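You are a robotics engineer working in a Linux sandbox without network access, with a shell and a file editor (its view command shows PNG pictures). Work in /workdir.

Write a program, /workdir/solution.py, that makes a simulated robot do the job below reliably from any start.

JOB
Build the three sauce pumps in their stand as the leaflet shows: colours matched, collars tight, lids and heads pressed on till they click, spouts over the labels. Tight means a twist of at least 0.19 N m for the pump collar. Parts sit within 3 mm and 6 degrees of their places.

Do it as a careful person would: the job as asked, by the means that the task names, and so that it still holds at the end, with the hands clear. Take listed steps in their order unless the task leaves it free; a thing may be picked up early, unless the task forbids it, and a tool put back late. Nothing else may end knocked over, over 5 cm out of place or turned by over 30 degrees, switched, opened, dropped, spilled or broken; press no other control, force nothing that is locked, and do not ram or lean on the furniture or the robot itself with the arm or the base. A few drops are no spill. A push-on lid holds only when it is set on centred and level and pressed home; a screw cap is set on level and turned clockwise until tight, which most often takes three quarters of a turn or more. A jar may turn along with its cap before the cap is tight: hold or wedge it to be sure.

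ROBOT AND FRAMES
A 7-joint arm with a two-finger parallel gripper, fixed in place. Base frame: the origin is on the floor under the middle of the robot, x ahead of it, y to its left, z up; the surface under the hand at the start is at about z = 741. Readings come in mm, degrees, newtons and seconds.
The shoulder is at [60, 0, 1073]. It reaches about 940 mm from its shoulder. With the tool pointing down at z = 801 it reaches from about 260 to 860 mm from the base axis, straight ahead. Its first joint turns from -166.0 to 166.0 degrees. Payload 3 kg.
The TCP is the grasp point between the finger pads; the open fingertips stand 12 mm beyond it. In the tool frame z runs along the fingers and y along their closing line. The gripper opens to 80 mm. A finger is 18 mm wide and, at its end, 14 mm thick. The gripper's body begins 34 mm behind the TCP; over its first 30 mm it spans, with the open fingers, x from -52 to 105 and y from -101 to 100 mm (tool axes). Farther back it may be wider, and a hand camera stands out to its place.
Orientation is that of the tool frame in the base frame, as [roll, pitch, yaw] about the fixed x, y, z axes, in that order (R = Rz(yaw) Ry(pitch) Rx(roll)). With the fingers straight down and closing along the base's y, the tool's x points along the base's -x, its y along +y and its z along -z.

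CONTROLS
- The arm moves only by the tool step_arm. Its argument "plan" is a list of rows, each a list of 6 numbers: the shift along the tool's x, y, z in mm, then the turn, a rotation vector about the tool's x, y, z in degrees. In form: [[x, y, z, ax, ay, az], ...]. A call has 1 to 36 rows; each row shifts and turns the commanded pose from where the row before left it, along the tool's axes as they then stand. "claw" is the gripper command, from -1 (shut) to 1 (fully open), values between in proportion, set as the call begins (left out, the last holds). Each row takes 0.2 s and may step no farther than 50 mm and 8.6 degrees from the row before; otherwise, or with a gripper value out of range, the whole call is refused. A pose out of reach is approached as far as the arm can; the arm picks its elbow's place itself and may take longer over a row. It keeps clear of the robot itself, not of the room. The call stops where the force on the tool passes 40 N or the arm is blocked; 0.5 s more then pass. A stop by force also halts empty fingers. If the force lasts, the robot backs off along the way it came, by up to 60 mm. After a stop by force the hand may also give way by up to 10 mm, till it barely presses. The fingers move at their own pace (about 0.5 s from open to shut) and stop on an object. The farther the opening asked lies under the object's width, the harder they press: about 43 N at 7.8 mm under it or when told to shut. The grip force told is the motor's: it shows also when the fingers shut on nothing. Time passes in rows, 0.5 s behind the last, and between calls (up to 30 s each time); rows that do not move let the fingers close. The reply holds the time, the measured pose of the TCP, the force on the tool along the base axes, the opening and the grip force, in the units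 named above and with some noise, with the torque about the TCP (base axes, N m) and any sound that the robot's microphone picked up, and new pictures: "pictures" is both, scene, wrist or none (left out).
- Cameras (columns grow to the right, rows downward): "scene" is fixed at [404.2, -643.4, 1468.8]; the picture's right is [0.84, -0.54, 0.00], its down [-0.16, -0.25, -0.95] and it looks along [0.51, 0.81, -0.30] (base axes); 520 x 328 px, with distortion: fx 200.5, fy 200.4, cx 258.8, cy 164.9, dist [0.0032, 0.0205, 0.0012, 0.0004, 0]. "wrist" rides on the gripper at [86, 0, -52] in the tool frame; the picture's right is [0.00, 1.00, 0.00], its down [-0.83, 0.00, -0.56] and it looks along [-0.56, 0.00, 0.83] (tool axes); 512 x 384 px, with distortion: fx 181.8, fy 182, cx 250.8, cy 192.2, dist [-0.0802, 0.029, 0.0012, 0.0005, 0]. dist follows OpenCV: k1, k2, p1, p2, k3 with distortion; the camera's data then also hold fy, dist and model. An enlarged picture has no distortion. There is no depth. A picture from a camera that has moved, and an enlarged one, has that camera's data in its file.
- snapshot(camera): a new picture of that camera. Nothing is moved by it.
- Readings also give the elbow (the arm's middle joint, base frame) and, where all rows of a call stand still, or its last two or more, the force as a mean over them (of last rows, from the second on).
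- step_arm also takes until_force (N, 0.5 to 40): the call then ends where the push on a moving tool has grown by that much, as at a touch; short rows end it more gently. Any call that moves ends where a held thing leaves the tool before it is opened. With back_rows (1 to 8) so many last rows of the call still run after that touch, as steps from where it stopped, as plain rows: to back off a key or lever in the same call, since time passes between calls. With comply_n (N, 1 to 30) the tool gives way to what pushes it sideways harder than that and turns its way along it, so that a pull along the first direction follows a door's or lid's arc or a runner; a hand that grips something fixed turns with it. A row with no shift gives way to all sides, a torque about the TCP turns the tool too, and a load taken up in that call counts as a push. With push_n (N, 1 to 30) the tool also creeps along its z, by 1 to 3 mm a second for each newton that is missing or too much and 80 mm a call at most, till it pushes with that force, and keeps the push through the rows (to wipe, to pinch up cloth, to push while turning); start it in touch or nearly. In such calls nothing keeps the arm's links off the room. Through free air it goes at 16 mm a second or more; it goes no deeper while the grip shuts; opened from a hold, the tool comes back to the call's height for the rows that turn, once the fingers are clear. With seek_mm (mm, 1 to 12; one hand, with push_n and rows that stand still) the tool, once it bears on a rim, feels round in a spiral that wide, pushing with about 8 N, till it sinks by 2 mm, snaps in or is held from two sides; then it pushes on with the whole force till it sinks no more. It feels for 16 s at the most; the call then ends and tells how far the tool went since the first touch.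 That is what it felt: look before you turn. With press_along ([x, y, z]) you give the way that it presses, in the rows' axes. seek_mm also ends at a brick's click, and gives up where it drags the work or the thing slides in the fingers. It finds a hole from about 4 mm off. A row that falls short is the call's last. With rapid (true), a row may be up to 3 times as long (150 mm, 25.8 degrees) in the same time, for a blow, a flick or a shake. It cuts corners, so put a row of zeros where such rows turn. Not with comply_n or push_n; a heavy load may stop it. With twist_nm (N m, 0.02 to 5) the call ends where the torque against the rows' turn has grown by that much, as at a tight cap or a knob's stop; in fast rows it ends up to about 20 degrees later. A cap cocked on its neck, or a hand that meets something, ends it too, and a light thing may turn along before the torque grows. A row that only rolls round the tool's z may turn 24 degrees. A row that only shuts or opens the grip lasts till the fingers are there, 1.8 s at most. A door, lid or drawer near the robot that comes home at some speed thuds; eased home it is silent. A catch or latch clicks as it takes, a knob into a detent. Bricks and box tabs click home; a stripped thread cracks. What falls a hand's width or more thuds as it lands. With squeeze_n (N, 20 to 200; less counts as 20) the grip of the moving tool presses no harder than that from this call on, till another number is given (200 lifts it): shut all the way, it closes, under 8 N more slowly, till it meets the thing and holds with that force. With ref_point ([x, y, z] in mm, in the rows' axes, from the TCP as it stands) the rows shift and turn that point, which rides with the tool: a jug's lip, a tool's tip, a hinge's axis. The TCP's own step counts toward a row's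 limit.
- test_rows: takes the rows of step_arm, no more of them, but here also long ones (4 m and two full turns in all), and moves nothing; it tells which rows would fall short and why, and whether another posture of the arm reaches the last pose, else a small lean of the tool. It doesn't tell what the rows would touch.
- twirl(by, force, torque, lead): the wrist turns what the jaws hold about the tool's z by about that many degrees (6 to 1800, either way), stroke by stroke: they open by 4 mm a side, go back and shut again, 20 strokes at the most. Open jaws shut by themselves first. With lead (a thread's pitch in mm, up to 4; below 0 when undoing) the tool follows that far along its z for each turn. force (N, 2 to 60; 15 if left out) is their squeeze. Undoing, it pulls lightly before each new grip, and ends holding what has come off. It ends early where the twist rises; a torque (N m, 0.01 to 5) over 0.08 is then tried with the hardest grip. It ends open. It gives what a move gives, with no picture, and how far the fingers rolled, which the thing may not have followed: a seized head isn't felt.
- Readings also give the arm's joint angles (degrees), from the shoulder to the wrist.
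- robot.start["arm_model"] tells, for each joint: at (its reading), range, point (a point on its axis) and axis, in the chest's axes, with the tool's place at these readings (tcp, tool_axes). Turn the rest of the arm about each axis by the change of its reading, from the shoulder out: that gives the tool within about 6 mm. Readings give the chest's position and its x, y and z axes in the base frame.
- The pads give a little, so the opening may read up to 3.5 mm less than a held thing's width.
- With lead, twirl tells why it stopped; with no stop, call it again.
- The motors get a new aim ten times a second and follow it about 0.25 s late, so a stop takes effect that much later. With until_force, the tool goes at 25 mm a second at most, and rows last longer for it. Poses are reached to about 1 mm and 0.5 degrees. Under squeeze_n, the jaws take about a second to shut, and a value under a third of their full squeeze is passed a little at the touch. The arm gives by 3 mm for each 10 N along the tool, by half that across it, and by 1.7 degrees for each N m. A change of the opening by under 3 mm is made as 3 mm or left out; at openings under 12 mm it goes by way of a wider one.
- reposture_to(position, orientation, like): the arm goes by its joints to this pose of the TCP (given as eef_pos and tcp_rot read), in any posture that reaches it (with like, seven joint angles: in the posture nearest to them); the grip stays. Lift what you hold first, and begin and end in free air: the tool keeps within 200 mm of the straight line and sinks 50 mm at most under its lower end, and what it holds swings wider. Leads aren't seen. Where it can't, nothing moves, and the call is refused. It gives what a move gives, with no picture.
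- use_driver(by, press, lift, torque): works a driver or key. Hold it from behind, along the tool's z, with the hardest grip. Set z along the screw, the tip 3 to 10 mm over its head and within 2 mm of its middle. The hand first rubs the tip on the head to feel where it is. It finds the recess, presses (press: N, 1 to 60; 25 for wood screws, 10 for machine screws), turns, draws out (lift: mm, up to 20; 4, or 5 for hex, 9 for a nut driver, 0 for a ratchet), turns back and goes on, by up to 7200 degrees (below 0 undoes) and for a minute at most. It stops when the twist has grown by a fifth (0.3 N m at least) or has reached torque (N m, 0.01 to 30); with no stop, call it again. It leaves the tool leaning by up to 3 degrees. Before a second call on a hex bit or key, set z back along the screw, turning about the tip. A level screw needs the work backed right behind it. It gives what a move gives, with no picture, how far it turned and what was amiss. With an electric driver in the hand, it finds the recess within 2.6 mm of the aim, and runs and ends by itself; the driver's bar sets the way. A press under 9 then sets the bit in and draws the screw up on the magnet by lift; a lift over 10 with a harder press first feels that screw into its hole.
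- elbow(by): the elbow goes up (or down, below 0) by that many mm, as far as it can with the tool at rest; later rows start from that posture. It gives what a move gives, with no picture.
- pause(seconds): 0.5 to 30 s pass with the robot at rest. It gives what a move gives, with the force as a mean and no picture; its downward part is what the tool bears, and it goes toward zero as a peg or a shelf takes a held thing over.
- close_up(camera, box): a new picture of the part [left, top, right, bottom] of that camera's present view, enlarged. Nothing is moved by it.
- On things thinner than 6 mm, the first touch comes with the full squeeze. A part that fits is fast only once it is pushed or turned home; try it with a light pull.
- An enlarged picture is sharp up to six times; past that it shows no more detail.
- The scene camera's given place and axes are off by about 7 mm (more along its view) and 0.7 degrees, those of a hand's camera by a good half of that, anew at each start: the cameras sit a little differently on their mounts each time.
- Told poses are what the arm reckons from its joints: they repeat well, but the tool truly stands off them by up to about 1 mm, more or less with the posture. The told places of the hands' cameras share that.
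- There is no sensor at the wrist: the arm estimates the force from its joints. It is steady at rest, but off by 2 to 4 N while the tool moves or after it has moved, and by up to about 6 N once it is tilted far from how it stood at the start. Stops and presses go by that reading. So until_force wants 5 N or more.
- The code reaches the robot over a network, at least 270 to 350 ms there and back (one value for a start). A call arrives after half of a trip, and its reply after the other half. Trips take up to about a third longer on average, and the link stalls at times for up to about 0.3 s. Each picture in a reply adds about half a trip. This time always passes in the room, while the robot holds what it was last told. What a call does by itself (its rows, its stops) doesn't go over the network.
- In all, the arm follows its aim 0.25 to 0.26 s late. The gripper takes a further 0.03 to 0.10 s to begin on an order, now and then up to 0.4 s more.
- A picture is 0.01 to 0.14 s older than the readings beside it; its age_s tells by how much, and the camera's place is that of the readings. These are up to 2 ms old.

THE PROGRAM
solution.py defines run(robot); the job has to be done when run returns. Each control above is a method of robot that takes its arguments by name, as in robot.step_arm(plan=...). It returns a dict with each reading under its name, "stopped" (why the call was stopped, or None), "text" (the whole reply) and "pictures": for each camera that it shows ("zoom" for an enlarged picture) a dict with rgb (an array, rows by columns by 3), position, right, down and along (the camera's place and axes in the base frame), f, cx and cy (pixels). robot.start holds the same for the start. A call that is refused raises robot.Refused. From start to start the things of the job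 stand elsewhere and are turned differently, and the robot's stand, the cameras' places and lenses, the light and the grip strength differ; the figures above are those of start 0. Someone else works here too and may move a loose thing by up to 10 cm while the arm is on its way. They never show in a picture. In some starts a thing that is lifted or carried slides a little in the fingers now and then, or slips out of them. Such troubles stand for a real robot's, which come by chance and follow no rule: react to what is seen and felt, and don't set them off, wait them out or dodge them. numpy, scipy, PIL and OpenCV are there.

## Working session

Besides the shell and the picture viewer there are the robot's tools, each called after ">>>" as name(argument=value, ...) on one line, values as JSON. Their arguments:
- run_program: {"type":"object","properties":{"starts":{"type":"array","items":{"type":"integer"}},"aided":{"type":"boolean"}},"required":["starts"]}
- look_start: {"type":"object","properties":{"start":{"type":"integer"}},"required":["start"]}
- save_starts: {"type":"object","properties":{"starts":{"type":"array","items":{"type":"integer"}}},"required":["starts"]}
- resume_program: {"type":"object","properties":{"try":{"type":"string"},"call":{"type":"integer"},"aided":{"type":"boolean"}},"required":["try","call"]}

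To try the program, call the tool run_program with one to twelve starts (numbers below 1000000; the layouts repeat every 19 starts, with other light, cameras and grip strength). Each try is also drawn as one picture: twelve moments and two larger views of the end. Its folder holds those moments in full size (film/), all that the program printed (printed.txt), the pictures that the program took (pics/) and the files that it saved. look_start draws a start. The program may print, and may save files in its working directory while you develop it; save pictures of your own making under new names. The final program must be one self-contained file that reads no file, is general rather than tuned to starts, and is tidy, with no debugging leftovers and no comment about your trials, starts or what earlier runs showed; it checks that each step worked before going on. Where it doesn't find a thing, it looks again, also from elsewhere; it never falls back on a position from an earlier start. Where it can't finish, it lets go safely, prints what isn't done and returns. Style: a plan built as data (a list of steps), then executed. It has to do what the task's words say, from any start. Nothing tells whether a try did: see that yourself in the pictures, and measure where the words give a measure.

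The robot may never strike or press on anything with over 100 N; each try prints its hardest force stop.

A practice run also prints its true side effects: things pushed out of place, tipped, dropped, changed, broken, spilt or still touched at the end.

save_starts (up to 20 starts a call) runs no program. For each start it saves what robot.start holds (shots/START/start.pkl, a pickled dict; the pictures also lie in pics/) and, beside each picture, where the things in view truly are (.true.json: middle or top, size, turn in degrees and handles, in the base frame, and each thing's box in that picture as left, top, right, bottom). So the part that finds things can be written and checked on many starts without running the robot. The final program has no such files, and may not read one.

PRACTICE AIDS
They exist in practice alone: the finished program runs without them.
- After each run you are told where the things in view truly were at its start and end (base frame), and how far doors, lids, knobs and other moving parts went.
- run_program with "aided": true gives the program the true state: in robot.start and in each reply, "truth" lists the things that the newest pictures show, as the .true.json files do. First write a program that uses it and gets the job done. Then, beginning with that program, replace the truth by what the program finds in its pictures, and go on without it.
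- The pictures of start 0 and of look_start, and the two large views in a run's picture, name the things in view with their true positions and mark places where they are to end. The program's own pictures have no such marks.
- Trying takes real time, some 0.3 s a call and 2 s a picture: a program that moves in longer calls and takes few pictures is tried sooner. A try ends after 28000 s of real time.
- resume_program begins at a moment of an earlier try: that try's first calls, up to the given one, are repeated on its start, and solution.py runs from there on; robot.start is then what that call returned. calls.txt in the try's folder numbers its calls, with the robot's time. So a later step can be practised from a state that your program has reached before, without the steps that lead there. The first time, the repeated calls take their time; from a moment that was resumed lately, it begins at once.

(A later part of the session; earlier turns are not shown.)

```bash
cd /workdir && ls dev dev/src && wc -l dev/src/*.py && cat dev/mk.sh && cat dev/src/10_base.py dev/src/20_shapes.py
```

```text
dev:
dbg.py
e1.py
e2.py
e3.py
e4.py
e5.py
e6.py
e7.py
e8.py
ed.py
fake.py
hand.py
lay.py
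lib0.py
meas.py
mk.sh
off.py
par.sh
rep.sh
show.py
src
src_021
step.sh
t1.py
t10.py
t11.py
t12.py
t13.py
t14.py
t15.py
t16.py
t17.py
t18.py
t19.py
t2.py
t20.py
t21.py
t3.py
t4.py
t5.py
t6.py
t7.py
t8.py
t9.py

dev/src:
10_base.py
20_shapes.py
30_view.py
40_search.py
50_arm.py
60_plan.py
70_scout.py
80_build.py
95_dbg.py
   78 dev/src/10_base.py
  214 dev/src/20_shapes.py
  158 dev/src/30_view.py
  284 dev/src/40_search.py
  178 dev/src/50_arm.py
  264 dev/src/60_plan.py
  216 dev/src/70_scout.py
  324 dev/src/80_build.py
   48 dev/src/95_dbg.py
 1764 total
cd /workdir; cat dev/src/*.py > solution.py
if [ "$1" = final ]; then cat dev/src/[1-8]*.py | grep -v '#DBG' > solution.py; fi
python3 -m pyflakes solution.py 2>/dev/null; python3 -c "import solution"; rm -rf __pycache__; wc -l solution.py
"""Builds the three sauce pumps in their stand.

Every part is a turned shape whose outline is fitted to the wrist camera's pictures: on the
table before it is gripped, in the hand before it is put in, and in its seat afterwards.
Lengths are in mm, angles in degrees; a pose is a 4 x 4 matrix in the base frame.
"""
import copy
import itertools
from collections import namedtuple

import cv2
import numpy as np
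from scipy.spatial import cKDTree
from scipy.spatial.transform import Rotation

SAUCES = ("tomato", "mustard", "barbecue")
UP = np.array([0.0, 0.0, 1.0])
TABLE_ABOUT = 741.0


# ---------------------------------------------------------------- poses

def pose(shift=(0, 0, 0), turn=(0, 0, 0)):
    """The pose with this origin, turned by this rotation vector."""
    matrix = np.eye(4)
    matrix[:3, :3] = cv2.Rodrigues(np.radians(np.array(turn, float)))[0]
    matrix[:3, 3] = shift
    return matrix


def inverse(matrix):
    return np.linalg.inv(matrix)


def apply(matrix, points):
    return np.asarray(points) @ matrix[:3, :3].T + matrix[:3, 3]


def turn_of(matrix):
    return Rotation.from_matrix(matrix[:3, :3]).as_rotvec(degrees=True)


def length(vectors):
    return np.linalg.norm(vectors, axis=-1)


def unit(vectors):
    return vectors / np.maximum(length(vectors), 1e-9)[..., None]


def bearing(vector):
    return np.degrees(np.arctan2(vector[1], vector[0]))


def heading(angle):
    return np.array([np.cos(np.radians(angle)), np.sin(np.radians(angle)), 0.0])


def wrap(angle):
    return (angle + 180) % 360 - 180


def tilt_of(matrix):
    return np.degrees(np.arccos(np.clip(matrix[2, 2], -1, 1)))


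def raised(matrix, height):
    return pose(height * UP) @ matrix


def turned_about(point, turn):
    return pose(point, turn) @ pose(-np.asarray(point))


def lattice(*axes):
    return np.stack(np.meshgrid(*axes, indexing="ij"), -1).reshape(-1, len(axes)).astype(float)


# ---------------------------------------------------------------- shapes

class Turned:
    """A solid of revolution about z. The outline runs up the outside and down the inside; each
    corner is (radius, height), with a third entry where the paint changes."""

    def __init__(self, outline, at=np.eye(4)):
        self.at = at
        self.corner = np.array([entry[:2] for entry in outline], float)
        self.side = np.roll(self.corner, -1, 0) - self.corner
        self.normal = unit(self.side[:, ::-1] * [1, -1])
        self.paint = np.array(list(itertools.accumulate(
            (entry[2] if len(entry) > 2 else "" for entry in outline), lambda old, new: new or old)))

    @staticmethod
    def rings(corners, spacing):
        """Points round the given circles, with each one's circle and its outward direction."""
        counts = np.where(corners[:, 0] > 0, np.maximum(12, 2 * np.pi * corners[:, 0] / spacing), 0).astype(int)
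        which = np.repeat(np.arange(len(corners)), counts)
        angle = 2 * np.pi * np.arange(len(which)) / counts[which]
        outward = np.stack([np.cos(angle), np.sin(angle), 0 * angle], 1)
        return outward * corners[which, :1] + UP * corners[which, 1:], which, outward

    def surface(self, spacing):
        """Points spread over the faces, with their normals and paints."""
        counts = np.ceil(length(self.side) / spacing).astype(int) * (length(self.side) > 1.9)
        face = np.repeat(np.arange(len(counts)), counts)
        share = np.concatenate([(np.arange(count) + 0.5) / max(count, 1) for count in counts])
        points, which, outward = self.rings(self.corner[face] + share[:, None] * self.side[face], spacing)
        normal = self.normal[face[which]]
        return points, outward * normal[:, :1] + UP * normal[:, 1:], self.paint[face[which]]

    def edges(self, eye, spacing):
        """Points and tangents of the outline, sharp creases and paint borders as the eye sees them."""
        points, which, outward = self.rings(self.corner, spacing)
        sight = np.stack([((eye - points) * outward).sum(1), eye[2] - points[:, 2]], 1)
        before, after = self.normal[which - 1], self.normal[which]
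        facing = ((before * sight).sum(1) > 0).astype(int) + ((after * sight).sum(1) > 0)
        convex = before[:, 0] * after[:, 1] > before[:, 1] * after[:, 0]
        marked = (self.paint[which - 1] != self.paint[which]) | (convex & ((before * after).sum(1) < 0.3))
        painted = self.paint != "plain"
        keep = (((facing == 1) & convex) | ((facing == 2) & marked)) & (painted[which - 1] | painted[which])
        points, tangents = [points[keep]], [np.cross(UP, outward[keep])]
        for start, side, normal in zip(self.corner[painted], self.side[painted], self.normal[painted]):
            reach = normal[0] * length(eye[:2])
            level = normal @ start - normal[1] * eye[2]
            count = int(length(side) / spacing)
            if count and abs(level) < abs(reach):
                along = start + np.outer((np.arange(count) + 0.5) / count, side)
                for sign in (-1, 1):
                    out = heading(bearing(eye) + sign * np.degrees(np.arccos(level / reach)))
                    points.append(out * along[:, :1] + UP * along[:, 1:])
                    tangents.append(np.tile(unit(out * side[0] + UP * side[1]), (count, 1)))
        return np.concatenate(points), np.concatenate(tangents)

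    def hides(self, points, eye):
        """Which of the points lie behind this solid."""
        ray = unit(eye - points)
        across, up = self.normal[:, 0], self.normal[:, 1]
        level = (self.normal * self.corner).sum(1) - up * points[:, 2:]
        slope = -up * ray[:, 2:]
        a = across ** 2 * (ray[:, :2] ** 2).sum(1)[:, None] - slope ** 2
        b = across ** 2 * (ray * points)[:, :2].sum(1)[:, None] - slope * level
        c = across ** 2 * (points[:, :2] ** 2).sum(1)[:, None] - level ** 2
        root = np.sqrt(np.maximum(b * b - a * c, 0))
        hidden = np.zeros(len(points), bool)
        for sign in (-1, 1):
            far = (sign * root - b) / np.where(a == 0, 1e-12, a)
            x, y, z = (points[:, None, k] + far * ray[:, None, k] for k in range(3))
            radius, height = np.hypot(x, y) - self.corner[:, 0], z - self.corner[:, 1]
            share = (radius * self.side[:, 0] + height * self.side[:, 1]) / (self.side ** 2).sum(1)
            on_face = (np.abs(radius * across + height * up) < 0.01) & (np.abs(share - 0.5) <= 0.5)
            hidden |= (on_face & (far > 0.3) & (far < length(eye - points)[:, None])).any(1)
        return hidden


class Block:
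    """A box between two corners; one that is not solid hides nothing."""

    def __init__(self, low, high, paint="plain", at=np.eye(4), solid=True):
        self.at, self.paint, self.solid = at, paint, solid
        self.low, self.high = np.minimum(low, high).astype(float), np.maximum(low, high).astype(float)

    def spans(self, spacing):
        return [np.linspace(a, b, int((b - a) / spacing) + 2) for a, b in zip(self.low, self.high)]

    def surface(self, spacing):
        points, normals = [], []
        for axis, (end, sign) in itertools.product(range(3), ((self.low, -1), (self.high, 1))):
            spans = self.spans(spacing)
            spans[axis] = end[axis:axis + 1]
            points.append(lattice(*spans))
            normals.append(np.tile(sign * np.eye(3)[axis], (len(points[-1]), 1)))
        points = np.concatenate(points)
        return points, np.concatenate(normals), np.full(len(points), self.paint)

    def edges(self, eye, spacing):
        """The rim of the top face; a plain block has none."""
        points, tangents = [np.zeros((0, 3))], [np.zeros((0, 3))]
        for axis in range(2 * (self.paint != "plain")):
            spans = [span[[0, -1]] for span in self.spans(spacing)[:2]] + [self.high[2:]]
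            spans[axis] = self.spans(spacing)[axis][1:-1]
            points.append(lattice(*spans))
            tangents.append(np.tile(np.eye(3)[axis], (len(points[-1]), 1)))
        return np.concatenate(points), np.concatenate(tangents)

    def hides(self, points, eye):
        ray = eye - points + 1e-9
        one, other = (self.low - points) / ray, (self.high - points) / ray
        enter, leave = np.minimum(one, other).max(-1), np.maximum(one, other).min(-1)
        return self.solid & (np.maximum(enter, 0.005) < np.minimum(leave, 1))


RING_PITCH = 110.0


def solids_of(kind, sauce):
    """The solids of a thing, in a frame at the middle of its foot. Spouts point along -y."""
    if kind == "stand":
        return [Block((-170, -56, 0), (170, 56, 45), solid=False)] + [
            Turned([(43, 46, paint), (42, 47), (40, 47), (39, 46.2), (39, 33.6, "plain"), (43, 33.6)],
                   pose((RING_PITCH * (index - 1), 0, 0))) for index, paint in enumerate(SAUCES)]
    if kind == "rack":
        return [Block((-90, -30, 0), (90, 30, 30), "wood")]
    if kind == "leaflet":
        return [Block((-211, 0, -3), (211, 400, 0), "white", pose(turn=(61, 0, 0)))]
    outline = {
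        "jar": [(0, 0, "white"), (35.6, 0), (38, 2.4), (38.2, 46, sauce), (38.2, 81.6, "white"), (38, 94.6),
                (37.6, 95), (36.2, 95), (35.8, 94.6, "plain"), (35.8, 3), (0, 3)],
        "lid": [(38.5, 0, sauce), (40.8, 0), (41.4, 0.7), (41.4, 9.2), (40.8, 9.9), (15.9, 9.9), (15.9, 24.3),
                (15.2, 25), (13.2, 25), (12.5, 24.3, "plain"), (12.5, 6.4, sauce), (38.5, 6.4)],
        "barrel": [(0, 0, "white"), (4.5, 0), (6, 1.5), (6, 53), (11.1, 53), (11.8, 53.7), (11.8, 104), (15.3, 104),
                   (16, 104.6), (16, 112.3), (15.3, 113), (9.5, 113), (8.8, 112.3, "plain"), (8.8, 56), (0, 56)],
        "plunger": [(0, 0, "blue"), (6.7, 0), (8.4, 1.7), (8.4, 29.9), (7.5, 30.8), (6, 30.8, "steel"), (6, 82.9),
                    (4, 82.9), (4, 92.2, "gleam"), (2.6, 93.6), (0, 93.6)],
        "collar": [(17, 0, "black"), (20, 0), (21, 1), (21, 23.8), (19.8, 25), (7.8, 25), (6.7, 23.9, "plain"),
                   (6.7, 21), (17, 21)],
        "head": [(4, 0, sauce), (14, 0), (15, 1), (15, 19), (12, 22), (0, 22, "plain"), (0, 10), (4, 10)],
    }[kind]
    solids = [Turned(outline)]
    if kind == "head":
        solids.append(Turned([(0, 13, sauce), (4.2, 13), (4.1, 50, "plain"), (4, 61), (0, 61)],
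                             pose((0, 0, 15), (92.3, 0, 0))))
    return solids


class Thing:
    """Something on the table or in the hand. Its pose is None while it is not known, and last is then
    where it was lost; once it is built in, pump names the sauce of its pump."""

    def __init__(self, kind, sauce=None, at=None):
        self.kind, self.sauce, self.pose = kind, sauce, at
        self.last, self.pump = None, None
        self.solids = solids_of(kind, sauce)
        faces = [(solid.at, *solid.surface(6)) for solid in self.solids]
        self.points = np.concatenate([apply(frame, points) for frame, points, _, _ in faces])
        self.normals = np.concatenate([normals @ frame[:3, :3].T for frame, _, normals, _ in faces])
        self.paints = np.concatenate([paints for *_, paints in faces])
        self.middle = (self.points.min(0) + self.points.max(0)) / 2
        self.radius = length(self.points - self.middle).max() + 3

    def __str__(self):
        return f"{self.sauce} {self.kind}" if self.sauce else self.kind

    def centre(self):
        return apply(self.pose, self.middle)

    def shell(self):
        return apply(self.pose, self.points)

    def fallen(self):
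        return tilt_of(self.pose) > 15

    def lose(self):
        self.last, self.pose = self.centre(), None

    def edges(self, eye, spacing):
        points, tangents = [], []
        for solid in self.solids:
            frame = self.pose @ solid.at
            local, along = solid.edges(apply(inverse(frame), eye), spacing)
            points.append(apply(frame, local))
            tangents.append(along @ frame[:3, :3].T)
        return np.concatenate(points), np.concatenate(tangents)

    def hides(self, points, eye):
        hidden = np.zeros(len(points), bool)
        near = length(np.cross(self.centre() - eye, unit(points - eye))) < self.radius
        for solid in self.solids if near.any() else ():
            back = inverse(self.pose @ solid.at)
            hidden[near] |= solid.hides(apply(back, points[near]), apply(back, eye))
        return hidden


def shift_between(one, other, thing):
    """How far any point of a thing moves between two of its poses."""
    return length(apply(one, thing.points) - apply(other, thing.points)).max()


def hand_boxes(gap):
    """The low and high corners of the hand's boxes in the tool frame; those that the camera sees come first."""
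    half = gap / 2
    return np.sort([((-9.5, side * half, -34), (9.5, side * (half + 15), 12)) for side in (-1, 1)]
                   + [((-11, side * half, -34), (11, side * (half + 27), -10)) for side in (-1, 1)]
                   + [((-24, -101, -60), (24, 101, -34)), ((-33, -104, -110), (33, 104, -55)),
                      ((73, -15, -110), (105, 15, -36)), ((0, -15, -110), (105, 15, -68)),
                      ((-52, -15, -110), (-24, 15, -34)), ((-60, -90, -270), (60, 60, -95))], axis=1)


def box_distance(low, high, points):
    outside = np.maximum(low - points, points - high)
    return length(np.maximum(outside, 0)) + np.minimum(outside.max(-1), 0)
```

```bash
cd /workdir && cat dev/src/30_view.py dev/src/40_search.py
```

```text
# ---------------------------------------------------------------- pictures

# Ranges of hue, saturation and brightness, with the table top taken as a grey of brightness 1.
PAINTS = {
    "tomato": ((-15, 7), (0.3, 1), (0.35, 9)),
    "mustard": ((37, 65), (0.38, 1), (0.6, 9)),
    "barbecue": ((8, 28), (0.2, 1), (0.15, 1.5)),
    "wood": ((26, 42), (0.3, 0.85), (0.45, 9)),
    "blue": ((190, 270), (0.14, 1), (0.25, 9)),
    "white": ((-90, 270), (0, 0.27), (1.2, 9)),
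    "black": ((-90, 270), (0, 0.4), (0, 0.85)),
    "table": ((-90, 270), (0, 0.12), (0.65, 1.3)),
}


def camera_of(picture):
    camera = pose(picture["position"])
    camera[:3, :3] = Rotation.from_matrix(np.array([picture[axis] for axis in ("right", "down", "along")]).T).as_matrix()
    return camera


class Lens:
    """What all pictures of a run share: the camera's error on its mount and the table's colour."""

    def __init__(self):
        self.mount, self.grey = np.eye(4), None


class View:
    """A picture of the wrist camera, with the hand as it stood then."""

    def __init__(self, picture, tool, gap, lens):
        self.tool, self.gap, self.lens = tool, gap, lens
        self.told = camera_of(picture)
        self.focal = np.array([picture["f"], picture.get("fy", picture["f"])])
        self.middle = np.array([picture["cx"], picture["cy"]])
        self.distortion = np.array(picture.get("dist", np.zeros(5)), float)
        self.rgb = np.asarray(picture["rgb"])
        self.size = np.array(self.rgb.shape[1::-1])
        self.smooth = cv2.GaussianBlur(self.rgb.astype(np.float32), (0, 0), 0.8)
        if lens.grey is None:
            colours = self.smooth[:self.size[1] * 3 // 5].reshape(-1, 3)
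            top = colours.max(1)
            dull = colours[(colours.min(1) > 0.68 * top) & (top > 45) & (top < 165)]
            lens.grey = np.median(dull if len(dull) else colours, 0)
        hsv = cv2.cvtColor(self.smooth / lens.grey.astype(np.float32), cv2.COLOR_RGB2HSV)
        hsv[..., 0] = wrap(hsv[..., 0] - 90) + 90
        self.paints = sum(cv2.inRange(hsv, *zip(*ranges)) & (1 << bit) for bit, ranges in enumerate(PAINTS.values()))

    @property
    def camera(self):
        return self.told @ self.lens.mount

    @property
    def eye(self):
        return self.camera[:3, 3]

    def pixels(self, points):
        local = apply(inverse(self.camera), points)
        x, y = (np.clip(local[..., k] / np.maximum(local[..., 2], 1e-3), -9, 9) for k in (0, 1))
        k1, k2, p1, p2, k3 = self.distortion
        r2 = x * x + y * y
        gain = 1 + r2 * (k1 + r2 * (k2 + r2 * k3)) + 2 * (p1 * y + p2 * x)
        return np.stack([x * gain + p2 * r2, y * gain + p1 * r2], -1) * self.focal + self.middle

    def scale(self, point):
        """Pixels for each mm at this point."""
        return self.focal[0] / max(apply(inverse(self.camera), point)[2], 30)

    def shows(self, points, things=()):
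        """Which points lie in the picture, hidden neither by the hand nor by these things."""
        seen = (np.abs(self.pixels(points) - (self.size - 1) / 2) < self.size / 2 - 4).all(-1)
        back = inverse(self.tool)
        local, eye = apply(back, points), apply(back, self.eye)
        for low, high in hand_boxes(self.gap)[:5]:
            seen &= ~Block(low, high).hides(local, eye)
        for thing in things:
            seen[seen] = ~thing.hides(points[seen], self.eye)
        return seen

    def painted(self, points, paints):
        """Whether the picture shows these paints at these points."""
        bits = np.array([1 << list(PAINTS).index(paint) for paint in paints], np.uint8)
        pixels = np.clip(np.rint(self.pixels(points)), 0, self.size - 1).astype(int)
        return (self.paints[pixels[..., 1], pixels[..., 0]] & bits) > 0

    def outline(self, thing, others, spacing):
        """The visible edge points of a thing, with their pixels and the normals there."""
        points, tangents = thing.edges(self.eye, spacing / self.scale(thing.centre()))
        seen = self.shows(points, [thing, *others])
        points, pixels = points[seen], self.pixels(points[seen])
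        along = unit(self.pixels(points + 0.01 * tangents[seen]) - pixels)
        return points, pixels, along[:, ::-1] * [1, -1]


def sample(image, pixels):
    """The image at a two-dimensional array of pixels."""
    return cv2.remap(image, pixels.astype(np.float32), None, cv2.INTER_LINEAR, borderMode=cv2.BORDER_REPLICATE)


def crossings(view, pixels, normals, reach):
    """Where edges cross the normal of each pixel: their offsets, and their strengths from 0 to 1."""
    steps = np.arange(-reach - 2.0, reach + 2.5)
    line = pixels[:, None] + steps[:, None] * normals[:, None]
    aside = normals[:, None, ::-1] * [1.5, -1.5]
    colour = sum(sample(view.smooth, line + side * aside) for side in (-1, 0, 1)) / 3
    change = length(colour[:, 2:] - colour[:, :-2])
    left, mid, right = change[:, :-2], change[:, 1:-1], change[:, 2:]
    peak = (mid > left) & (mid >= right)
    offsets = steps[2:-2] + peak * 0.5 * (right - left) / np.maximum(2 * mid - left - right, 1e-6)
    sharp = np.maximum(mid - 5, 0)
    return offsets, peak * sharp / (sharp + 20)


def fit(thing, views, freedom, others=(), reach=4.0, axes=np.eye(3), mount_freedom=(0,) * 6):
    """Moves a thing so that its outline lies on the edges within reach (mm) in the views.

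    freedom tells how far it may be off along and about the axes; mount_freedom tells the same
    for the camera on its mount. Returns the share of the outline that lies on edges.
    """
    prior = np.array([*freedom, *mount_freedom], float)
    moved = np.zeros(12)
    for share in (1.0, 0.4, 0.0):
        centre, lines = thing.centre(), []
        for view in views:
            points, pixels, normals = view.outline(thing, others, 4)
            if len(points) < 8:
                continue
            span = int(np.clip(max(share * reach, 0.7) * view.scale(centre), 3, 40))
            pull = np.stack([((view.pixels(points + 0.01 * axis) - pixels) * normals).sum(1) * 100
                             for axis in np.eye(3)], 1)
            back = -view.camera[:3, :3]
            slopes = np.hstack([pull @ axes, np.radians(np.cross(points - centre, pull)) @ axes,
                                pull @ back, np.radians(np.cross(points - view.eye, pull)) @ back])
            near = max(1.2, 0.35 * view.scale(centre))
            lines.append((slopes * prior, span, near, *crossings(view, pixels, normals, span)))
        if not lines:
            return 0.0
        step = np.zeros(12)
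        for narrow in np.linspace(0, 1, 8):
            matrix, push, hits = np.eye(12), -moved, []
            for slopes, span, near, offsets, strengths in lines:
                width = (0.6 * span) ** (1 - narrow) * max(0.9, 0.15 * span) ** narrow
                miss = offsets - (slopes @ step)[:, None]
                votes = strengths * np.exp(-0.5 * (miss / width) ** 2)
                weights = 0.5 / (votes.sum(1) + 0.15) / width ** 2
                matrix = matrix + slopes.T @ (slopes * (weights * votes.sum(1))[:, None])
                push = push + slopes.T @ (weights * (votes * offsets).sum(1))
                hits.append(np.minimum(1, 4 * strengths * (np.abs(miss) < near)).max(1))
            step = np.linalg.solve(matrix, push)
        moved += step
        step *= prior
        thing.pose = pose(axes @ step[:3]) @ turned_about(centre, axes @ step[3:6]) @ thing.pose
        views[0].lens.mount = views[0].lens.mount @ pose(step[6:9], step[9:])
    hits = np.concatenate(hits)
    return hits.sum() / max(25, len(hits))


# ---------------------------------------------------------------- searching

# The level circles (radius, height) by which an upright thing is spotted.
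RIMS = {
    "stand": [(43, 46), (39, 46)], "jar": [(38, 95), (35, 95)], "lid": [(41.4, 8), (12.5, 24)],
    "barrel": [(16, 112), (8.8, 112)], "collar": [(21, 24), (7.3, 25)], "head": [(15, 19)],
}
GRID = 2.0
SURE = 0.45


def roundness(views, grid, rims):
    """How well the pictures show these level circles round each point of a grid."""
    total, weight = 0.0, 0.05
    for radius, height in rims:
        cells = int(radius / GRID) + 3
        y, x = GRID * np.mgrid[-cells:cells + 1, -cells:cells + 1]
        ring = np.exp(-0.5 * (np.hypot(x, y) - radius) ** 2)
        ring = ring / ring.sum() * np.exp(2j * np.arctan2(y, x))
        points = grid + height * UP
        for view in views:
            steep = unit(view.eye - points[::6, ::6])[..., 2]
            trust = cv2.resize(view.shows(points[::6, ::6]) * (steep > 0.35) * steep ** 2, grid.shape[1::-1])
            flat = sample(view.smooth, view.pixels(points))
            gx, gy = cv2.Sobel(flat, -1, 1, 0), cv2.Sobel(flat, -1, 0, 1)
            xx, xy, yy = ((one * other) @ np.ones(3, np.float32) for one, other in ((gx, gx), (gx, gy), (gy, gy)))
            norm = xx + yy + 50 ** 2
            total = total + trust * (cv2.filter2D((xx - yy) / norm, -1, ring.real)
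                                     + cv2.filter2D(2 * xy / norm, -1, ring.imag))
            weight = weight + trust
    return total / weight


def likeness(thing, views, turn, places, budget=64, core=np.inf):
    """How well the colours suit the thing, turned so, at each of these places: its paints on its
    faces and not just beside them. Only faces within core of the vertical through its place count."""
    points, normals = apply(turn, thing.points), thing.normals @ turn[:3, :3].T
    usable = np.isin(thing.paints, list(PAINTS)) & (normals[:, 2] > -0.3) & (length(points[:, :2]) < core)
    usable &= ((thing.points - thing.middle * UP) * thing.normals).sum(1) > -4
    chosen = np.random.default_rng(0).permutation(np.flatnonzero(usable))[:budget]
    points, normals, paints = points[chosen], normals[chosen], thing.paints[chosen]
    total, weight = np.zeros(len(places)), np.full(len(places), 0.1)
    for view in views if len(chosen) else ():
        centres = places + points.mean(0)
        sight = unit(view.eye - centres)
        seen = view.shows(centres) & (sight[:, 2] > 0.4)
        facing, spots = sight[seen] @ normals.T, places[seen, None] + points
        front, rim = np.clip(facing - 0.1, 0, 1), np.abs(facing) < 0.4
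        inside = (front * view.painted(spots, paints)).sum(1) / (front.sum(1) + 1e-6)
        beside = (rim * view.painted(spots + 6 * normals, paints)).sum(1) / (rim.sum(1) + 1e-6)
        trust = sight[seen, 2] ** 2 * np.minimum(1, 10 * front.mean(1))
        total[seen] += trust * (inside - 0.7 * beside)
        weight[seen] += trust
    return total / weight


def peaks(places, scores, apart, count):
    """The indices of the best places that lie at least so far apart."""
    left, best = np.flatnonzero(scores > 0.1), []
    while len(left) and len(best) < count:
        best.append(left[np.argmax(scores[left])])
        left = left[length((places[left] - places[best[-1]])[:, :2]) >= apart]
    return best


def best_turns(thing, views, places):
    """For each place, the turn about the vertical that suits the colours best, and how well."""
    angles = np.arange(0, 360, min(10, 300 / thing.radius))
    table = np.array([likeness(thing, views, pose(turn=angle * UP), places) for angle in angles])
    return angles[table.argmax(0)], table.max(0)


def guesses_by_rim(thing, views, places, round_scores, count):
    """Likely poses of an upright thing, from the roundness at these places and from its colours."""
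    order = np.argsort(-round_scores)[:6000]
    order = order[peaks(places[order], round_scores[order], 8, 150)]
    places = places[order]
    core = RIMS[thing.kind][0][0] + 1
    scores = round_scores[order] * (0.4 + likeness(thing, views, np.eye(4), places, core=core))
    places = places[peaks(places, scores, 12, count)]
    angles = best_turns(thing, views, places)[0] if len(thing.solids) > 1 else 0 * places[:, 0]
    return [pose(place, angle * UP) for place, angle in zip(places, angles)]


def guesses_by_paint(thing, views, places, count):
    """Likely poses of an upright thing, from its colours alone."""
    for budget, keep in ((8, 3000), (48, 400)):
        places = places[np.argsort(-likeness(thing, views, np.eye(4), places, budget, 28))[:keep]]
    angles, scores = best_turns(thing, views, places)
    return [pose(places[index], angles[index] * UP) for index in peaks(places, scores, 12, count)]


def guesses_fallen(thing, views, places, count):
    """Likely poses of a thing that may lie in any way, its painted piece at one of these places in space."""
    paints = [paint for paint in PAINTS if paint in thing.paints]
    piece = thing.points[np.isin(thing.paints, paints) & (length(thing.points[:, :2]) < RIMS.get(thing.kind, [[9]])[0][0] + 1)]
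    middle, radius = piece.mean(0), length(np.ptp(piece, axis=0)[1:]) / 2
    ring = np.array([(radius + 8) * heading(angle) for angle in range(0, 360, 45)])
    votes = sum(view.shows(places) * (view.painted(places[:, None], paints).any(1) - 0.4) for view in views)
    places = places[votes > 0.7]
    alone = sum(view.shows(places) * view.painted(places[:, None], paints).any(1)
                * (1 - view.painted((places[:, None] + ring)[:, :, None], paints).any(2).mean(1)) for view in views)
    spins = range(0, 360, 30 if thing.kind == "head" else 360)
    turns = [pose(turn=tilt * heading(angle)) @ pose(-middle, spin * UP) for tilt in range(0, 181, 30) for spin in spins
             for angle in np.linspace(0, 360, 1 + int(radius * np.sin(np.radians(tilt))), endpoint=False)]
    guesses = []
    for blob in peaks(places, alone, radius + 10, count):
        near = np.flatnonzero(length(places - places[blob]) < radius + 10)
        near = places[near[np.argsort(-alone[near])[:int(15 * radius)]]]
        table = np.array([likeness(thing, views, turn, near, 32) for turn in turns])
        guesses += [pose(near[table[index].argmax()]) @ turns[index] for index in np.argsort(-table.max(1))[:12]]
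    return guesses


def coloured(thing, views, others):
    """How fully, from 0 to 1, a thing shows each of its paints in the view that shows that paint best."""
    points, normals = thing.shell(), thing.normals @ thing.pose[:3, :3].T
    shares = {paint: 0.0 for paint in PAINTS if paint in thing.paints}
    for view in views:
        seen = np.isin(thing.paints, list(shares)) & ((unit(view.eye - points) * normals).sum(1) > 0.2)
        seen[seen] = view.shows(points[seen], [thing, *others])
        hits = view.painted(points[seen], thing.paints[seen])
        for paint in shares:
            own = hits[thing.paints[seen] == paint]
            shares[paint] = max(shares[paint], (own.sum() + 0.4) / (len(own) + 2))
    return min(1.0, min(shares.values()) / {"jar": 0.55, "plunger": 0.3}.get(thing.kind, 0.9))


def match(thing, views, freedom, others, reach=6.0, axes=np.eye(3)):
    """Fits a thing to the nearest views and tells, from 0 to 1, how well it suits them."""
    centre = thing.centre()
    ends = apply(thing.pose, thing.middle * [[1, 1, 0], [1, 1, 1], [1, 1, 2]])
    near = sorted((view for view in views if view.shows(ends).any()), key=lambda view: length(view.eye - centre))
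    return fit(thing, near[:3], freedom, others, reach, axes) * coloured(thing, near[:5], others)


def free_on_table(thing):
    """How far a thing that rests on the table may be off, along and about the base axes."""
    spins = len(thing.solids) > 1 or isinstance(thing.solids[0], Block) or 30 < tilt_of(thing.pose) < 170
    return 5, 5, 0, 0, 0, 8 * spins


class Scene:
    """What is known of the table and the things on it."""

    def __init__(self):
        self.stand, self.leaflet = Thing("stand"), Thing("leaflet")
        self.racks = [Thing("rack"), Thing("rack")]
        self.parts = [Thing(kind, sauce if kind in ("jar", "lid", "head") else None)
                      for kind in ("jar", "lid", "barrel", "plunger", "collar", "head") for sauce in SAUCES]
        self.table = None
        self.top = None

    def others(self, *left_out):
        things = [self.stand, self.leaflet, *self.racks, *self.parts]
        return [thing for thing in things if thing.pose is not None and thing not in left_out]

    def fitted(self, kind, sauce):
        """The thing of this kind that is in this sauce's pump, or None."""
        if kind == "stand":
            return self.stand
        return next((part for part in self.parts if part.kind == kind and part.pump == sauce), None)

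    def grid(self, centre, half_sizes, step=GRID):
        """Points on the table round a centre, in rows along the stand."""
        x, y = np.meshgrid(*(np.arange(-half, half + step, step) for half in half_sizes))
        yaw = 0 if self.stand.pose is None else bearing(self.stand.pose[:, 0])
        return apply(pose((*centre[:2], self.table), yaw * UP), np.dstack([x, y, 0 * x]))

    def whole_table(self, step=GRID):
        return self.grid(self.stand.centre(), (640, 480), step)

    def on_table(self, points, margin=0.0):
        sides = unit(np.roll(self.top, -1, 0) - self.top)[:, ::-1] * [-1, 1]
        return (points[..., :2] @ sides.T - (self.top * sides).sum(1)).min(-1) > margin

    def find_stand(self, view):
        """Looks for the stand's middle ring in one view, at any height near the table's usual one."""
        self.table, self.stand.pose, found = TABLE_ABOUT, None, []
        grid = self.grid(view.tool[:3, 3], (380, 380))
        for rise in np.arange(-24, 25, 8):
            scores = roundness([view], grid + rise * UP, RIMS["stand"]).ravel()
            for guess in guesses_by_rim(self.stand, [view], (grid + rise * UP).reshape(-1, 3), scores, 2):
                self.stand.pose = guess
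                quality = match(self.stand, [view], (8, 8, 8, 0, 0, 3), ())
                rings = apply(self.stand.pose, lattice([-RING_PITCH, 0, RING_PITCH], [0], [47]))
                found.append((quality * view.shows(rings).mean(), self.stand.pose))
        quality, best = max(found, key=lambda entry: entry[0], default=(0, None))
        self.stand.pose = best if quality > SURE else None
        return quality > SURE

    def find_table_top(self, views):
        """Takes the table top as the hull of the grey patch on which the stand is."""
        grid = self.grid(self.stand.centre(), (800, 600), 8)
        grey = sum(view.shows(grid) * (view.painted(grid[..., None, :], ["table"])[..., 0] - 0.6) for view in views)
        grey = cv2.morphologyEx(np.uint8(grey > 0), cv2.MORPH_OPEN, np.ones((3, 3)))
        _, labels, stats, _ = cv2.connectedComponentsWithStats(grey)
        beside = np.unique(labels[(length(grid - self.stand.centre()) < 270) & (grey > 0)])
        patch = np.isin(labels, beside[stats[beside, cv2.CC_STAT_AREA] > 40])
        self.top = cv2.convexHull(np.float32(grid[patch if patch.any() else labels == 0][:, :2]))[:, 0]

    def find_leaflet(self, views):
        """Looks near the stand for the white board's foot and sides."""
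        board = self.leaflet.solids[0]
        foot, sides = np.linspace(-200, 200, 16), np.linspace(10, 120, 5)
        inner = apply(board.at, np.vstack([lattice(foot, [7], [0]), lattice([-203, 203], sides, [0])]))
        outer = np.vstack([lattice(foot, [-8], [0]), apply(board.at, lattice([-221, 221], sides, [0]))])
        places = self.grid(self.stand.centre(), (300, 400), 8).reshape(-1, 3)
        places = places[length(places[:, :2]) > length(self.stand.centre()[:2])]
        edge = sum(view.painted(places[:, None] + lattice([-12, 12], [-12, 12], [0]), ["white"]).std(1)
                   * view.shows(places) for view in views)
        places, found = places[np.argsort(-edge)[:600]], []
        for angle in bearing(self.stand.centre()) - 90 + np.arange(-60, 61, 2):
            inside, outside = (places[:, None] + apply(pose(turn=angle * UP), points) for points in (inner, outer))
            scores = sum(view.shows(places) * (1.0 * view.painted(inside, ["white"])
                                               - view.painted(outside, ["white"])).mean(1) for view in views)
            found.append((scores.max(), pose(places[scores.argmax()], angle * UP)))
        self.leaflet.pose = max(found, key=lambda entry: entry[0])[1]
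        if fit(self.leaflet, views, (8, 8, 0, 0, 0, 2), reach=10) < 0.4:
            self.leaflet.pose = None

    def guesses(self, thing, views, grid, rims, count):
        """Poses worth trying for a thing that stands upright somewhere on the grid."""
        free = self.on_table(grid, -80) & self.vacant(thing, grid) & (length(grid[..., :2]) < 1020)
        if thing.kind in RIMS:
            guesses = guesses_by_rim(thing, views, grid[free], rims[free], count)
        else:
            guesses = guesses_by_paint(thing, views, grid[::2, ::2][free[::2, ::2]], count)
        if thing.kind in ("plunger", "barrel"):
            guesses += [hole for hole in self.holes() if length(grid - hole[:3, 3]).min() < 10]
        return guesses

    def holes(self):
        return [rack.pose @ pose((x, 0, 5.5)) for rack in self.racks if rack.pose is not None for x in (-60, 0, 60)]

    def vacant(self, thing, places):
        """Which of the places have no other thing on them; a place in a rack's hole is a little raised."""
        sunk = places[..., 2].min() > self.table + 3
        points = self.cloud(self.others(thing, *(self.racks if sunk else ())), self.stand.centre(), 2000)
        tree = cKDTree(points[:, :2])
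        room = 5 if thing.kind in ("barrel", "plunger") else 14
        return tree.query(places[..., :2], distance_upper_bound=room)[0] > room

    @staticmethod
    def cloud(things, centre, radius):
        """The surface points of these things within a radius."""
        points = [thing.shell() for thing in things if length(thing.centre() - centre) < radius + thing.radius]
        points = np.concatenate(points + [np.zeros((0, 3))])
        return points[length(points - centre) < radius]

    def rate(self, thing, views, guesses, freedom=None):
        """Fits the thing from each guess; returns (quality, pose), best first."""
        trial, others, rated = copy.copy(thing), self.others(thing), []
        reach = 16 if thing.kind == "rack" else 9 if freedom else 6
        for trial.pose in guesses:
            rated.append((match(trial, views, freedom or free_on_table(trial), others, reach), trial.pose))
        return sorted(rated, key=lambda entry: -entry[0])

    def space_over(self, thing, grid):
        """Points in free space over a grid, near enough to the table or to another thing for this one to rest there."""
        floor = grid[self.on_table(grid, -30)]
        places = (floor[:, None] + np.outer(np.arange(7, 190, 5), UP)).reshape(-1, 3)
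        room = cKDTree(self.cloud(self.others(thing), self.stand.centre(), 2000)).query(places, distance_upper_bound=45)[0]
        return places[(room > 7) & (np.minimum(room, places[:, 2] - self.table) < 45)]

    def find(self, things, views, grid):
        """Looks on the grid for these things, standing upright; returns those that it found."""
        found, rims, rated = [], {}, {}
        for thing in things:
            if thing.kind in RIMS and thing.kind not in rims:
                rims[thing.kind] = roundness(views, grid, RIMS[thing.kind])
            if str(thing) not in rated or thing.kind == "rack":
                count = 3 + 4 * sum(str(other) == str(thing) for other in things)
                rated[str(thing)] = self.rate(thing, views, self.guesses(thing, views, grid, rims.get(thing.kind), count))
            quality, best = next((entry for entry in rated[str(thing)] if self.vacant(thing, entry[1][:3, 3])),
                                 (0, None))
            thing.quality = quality  #DBG
            thing.rated = rated[str(thing)]  #DBG
            if quality > SURE:
                thing.pose = best
                found.append(thing)
        return found
```

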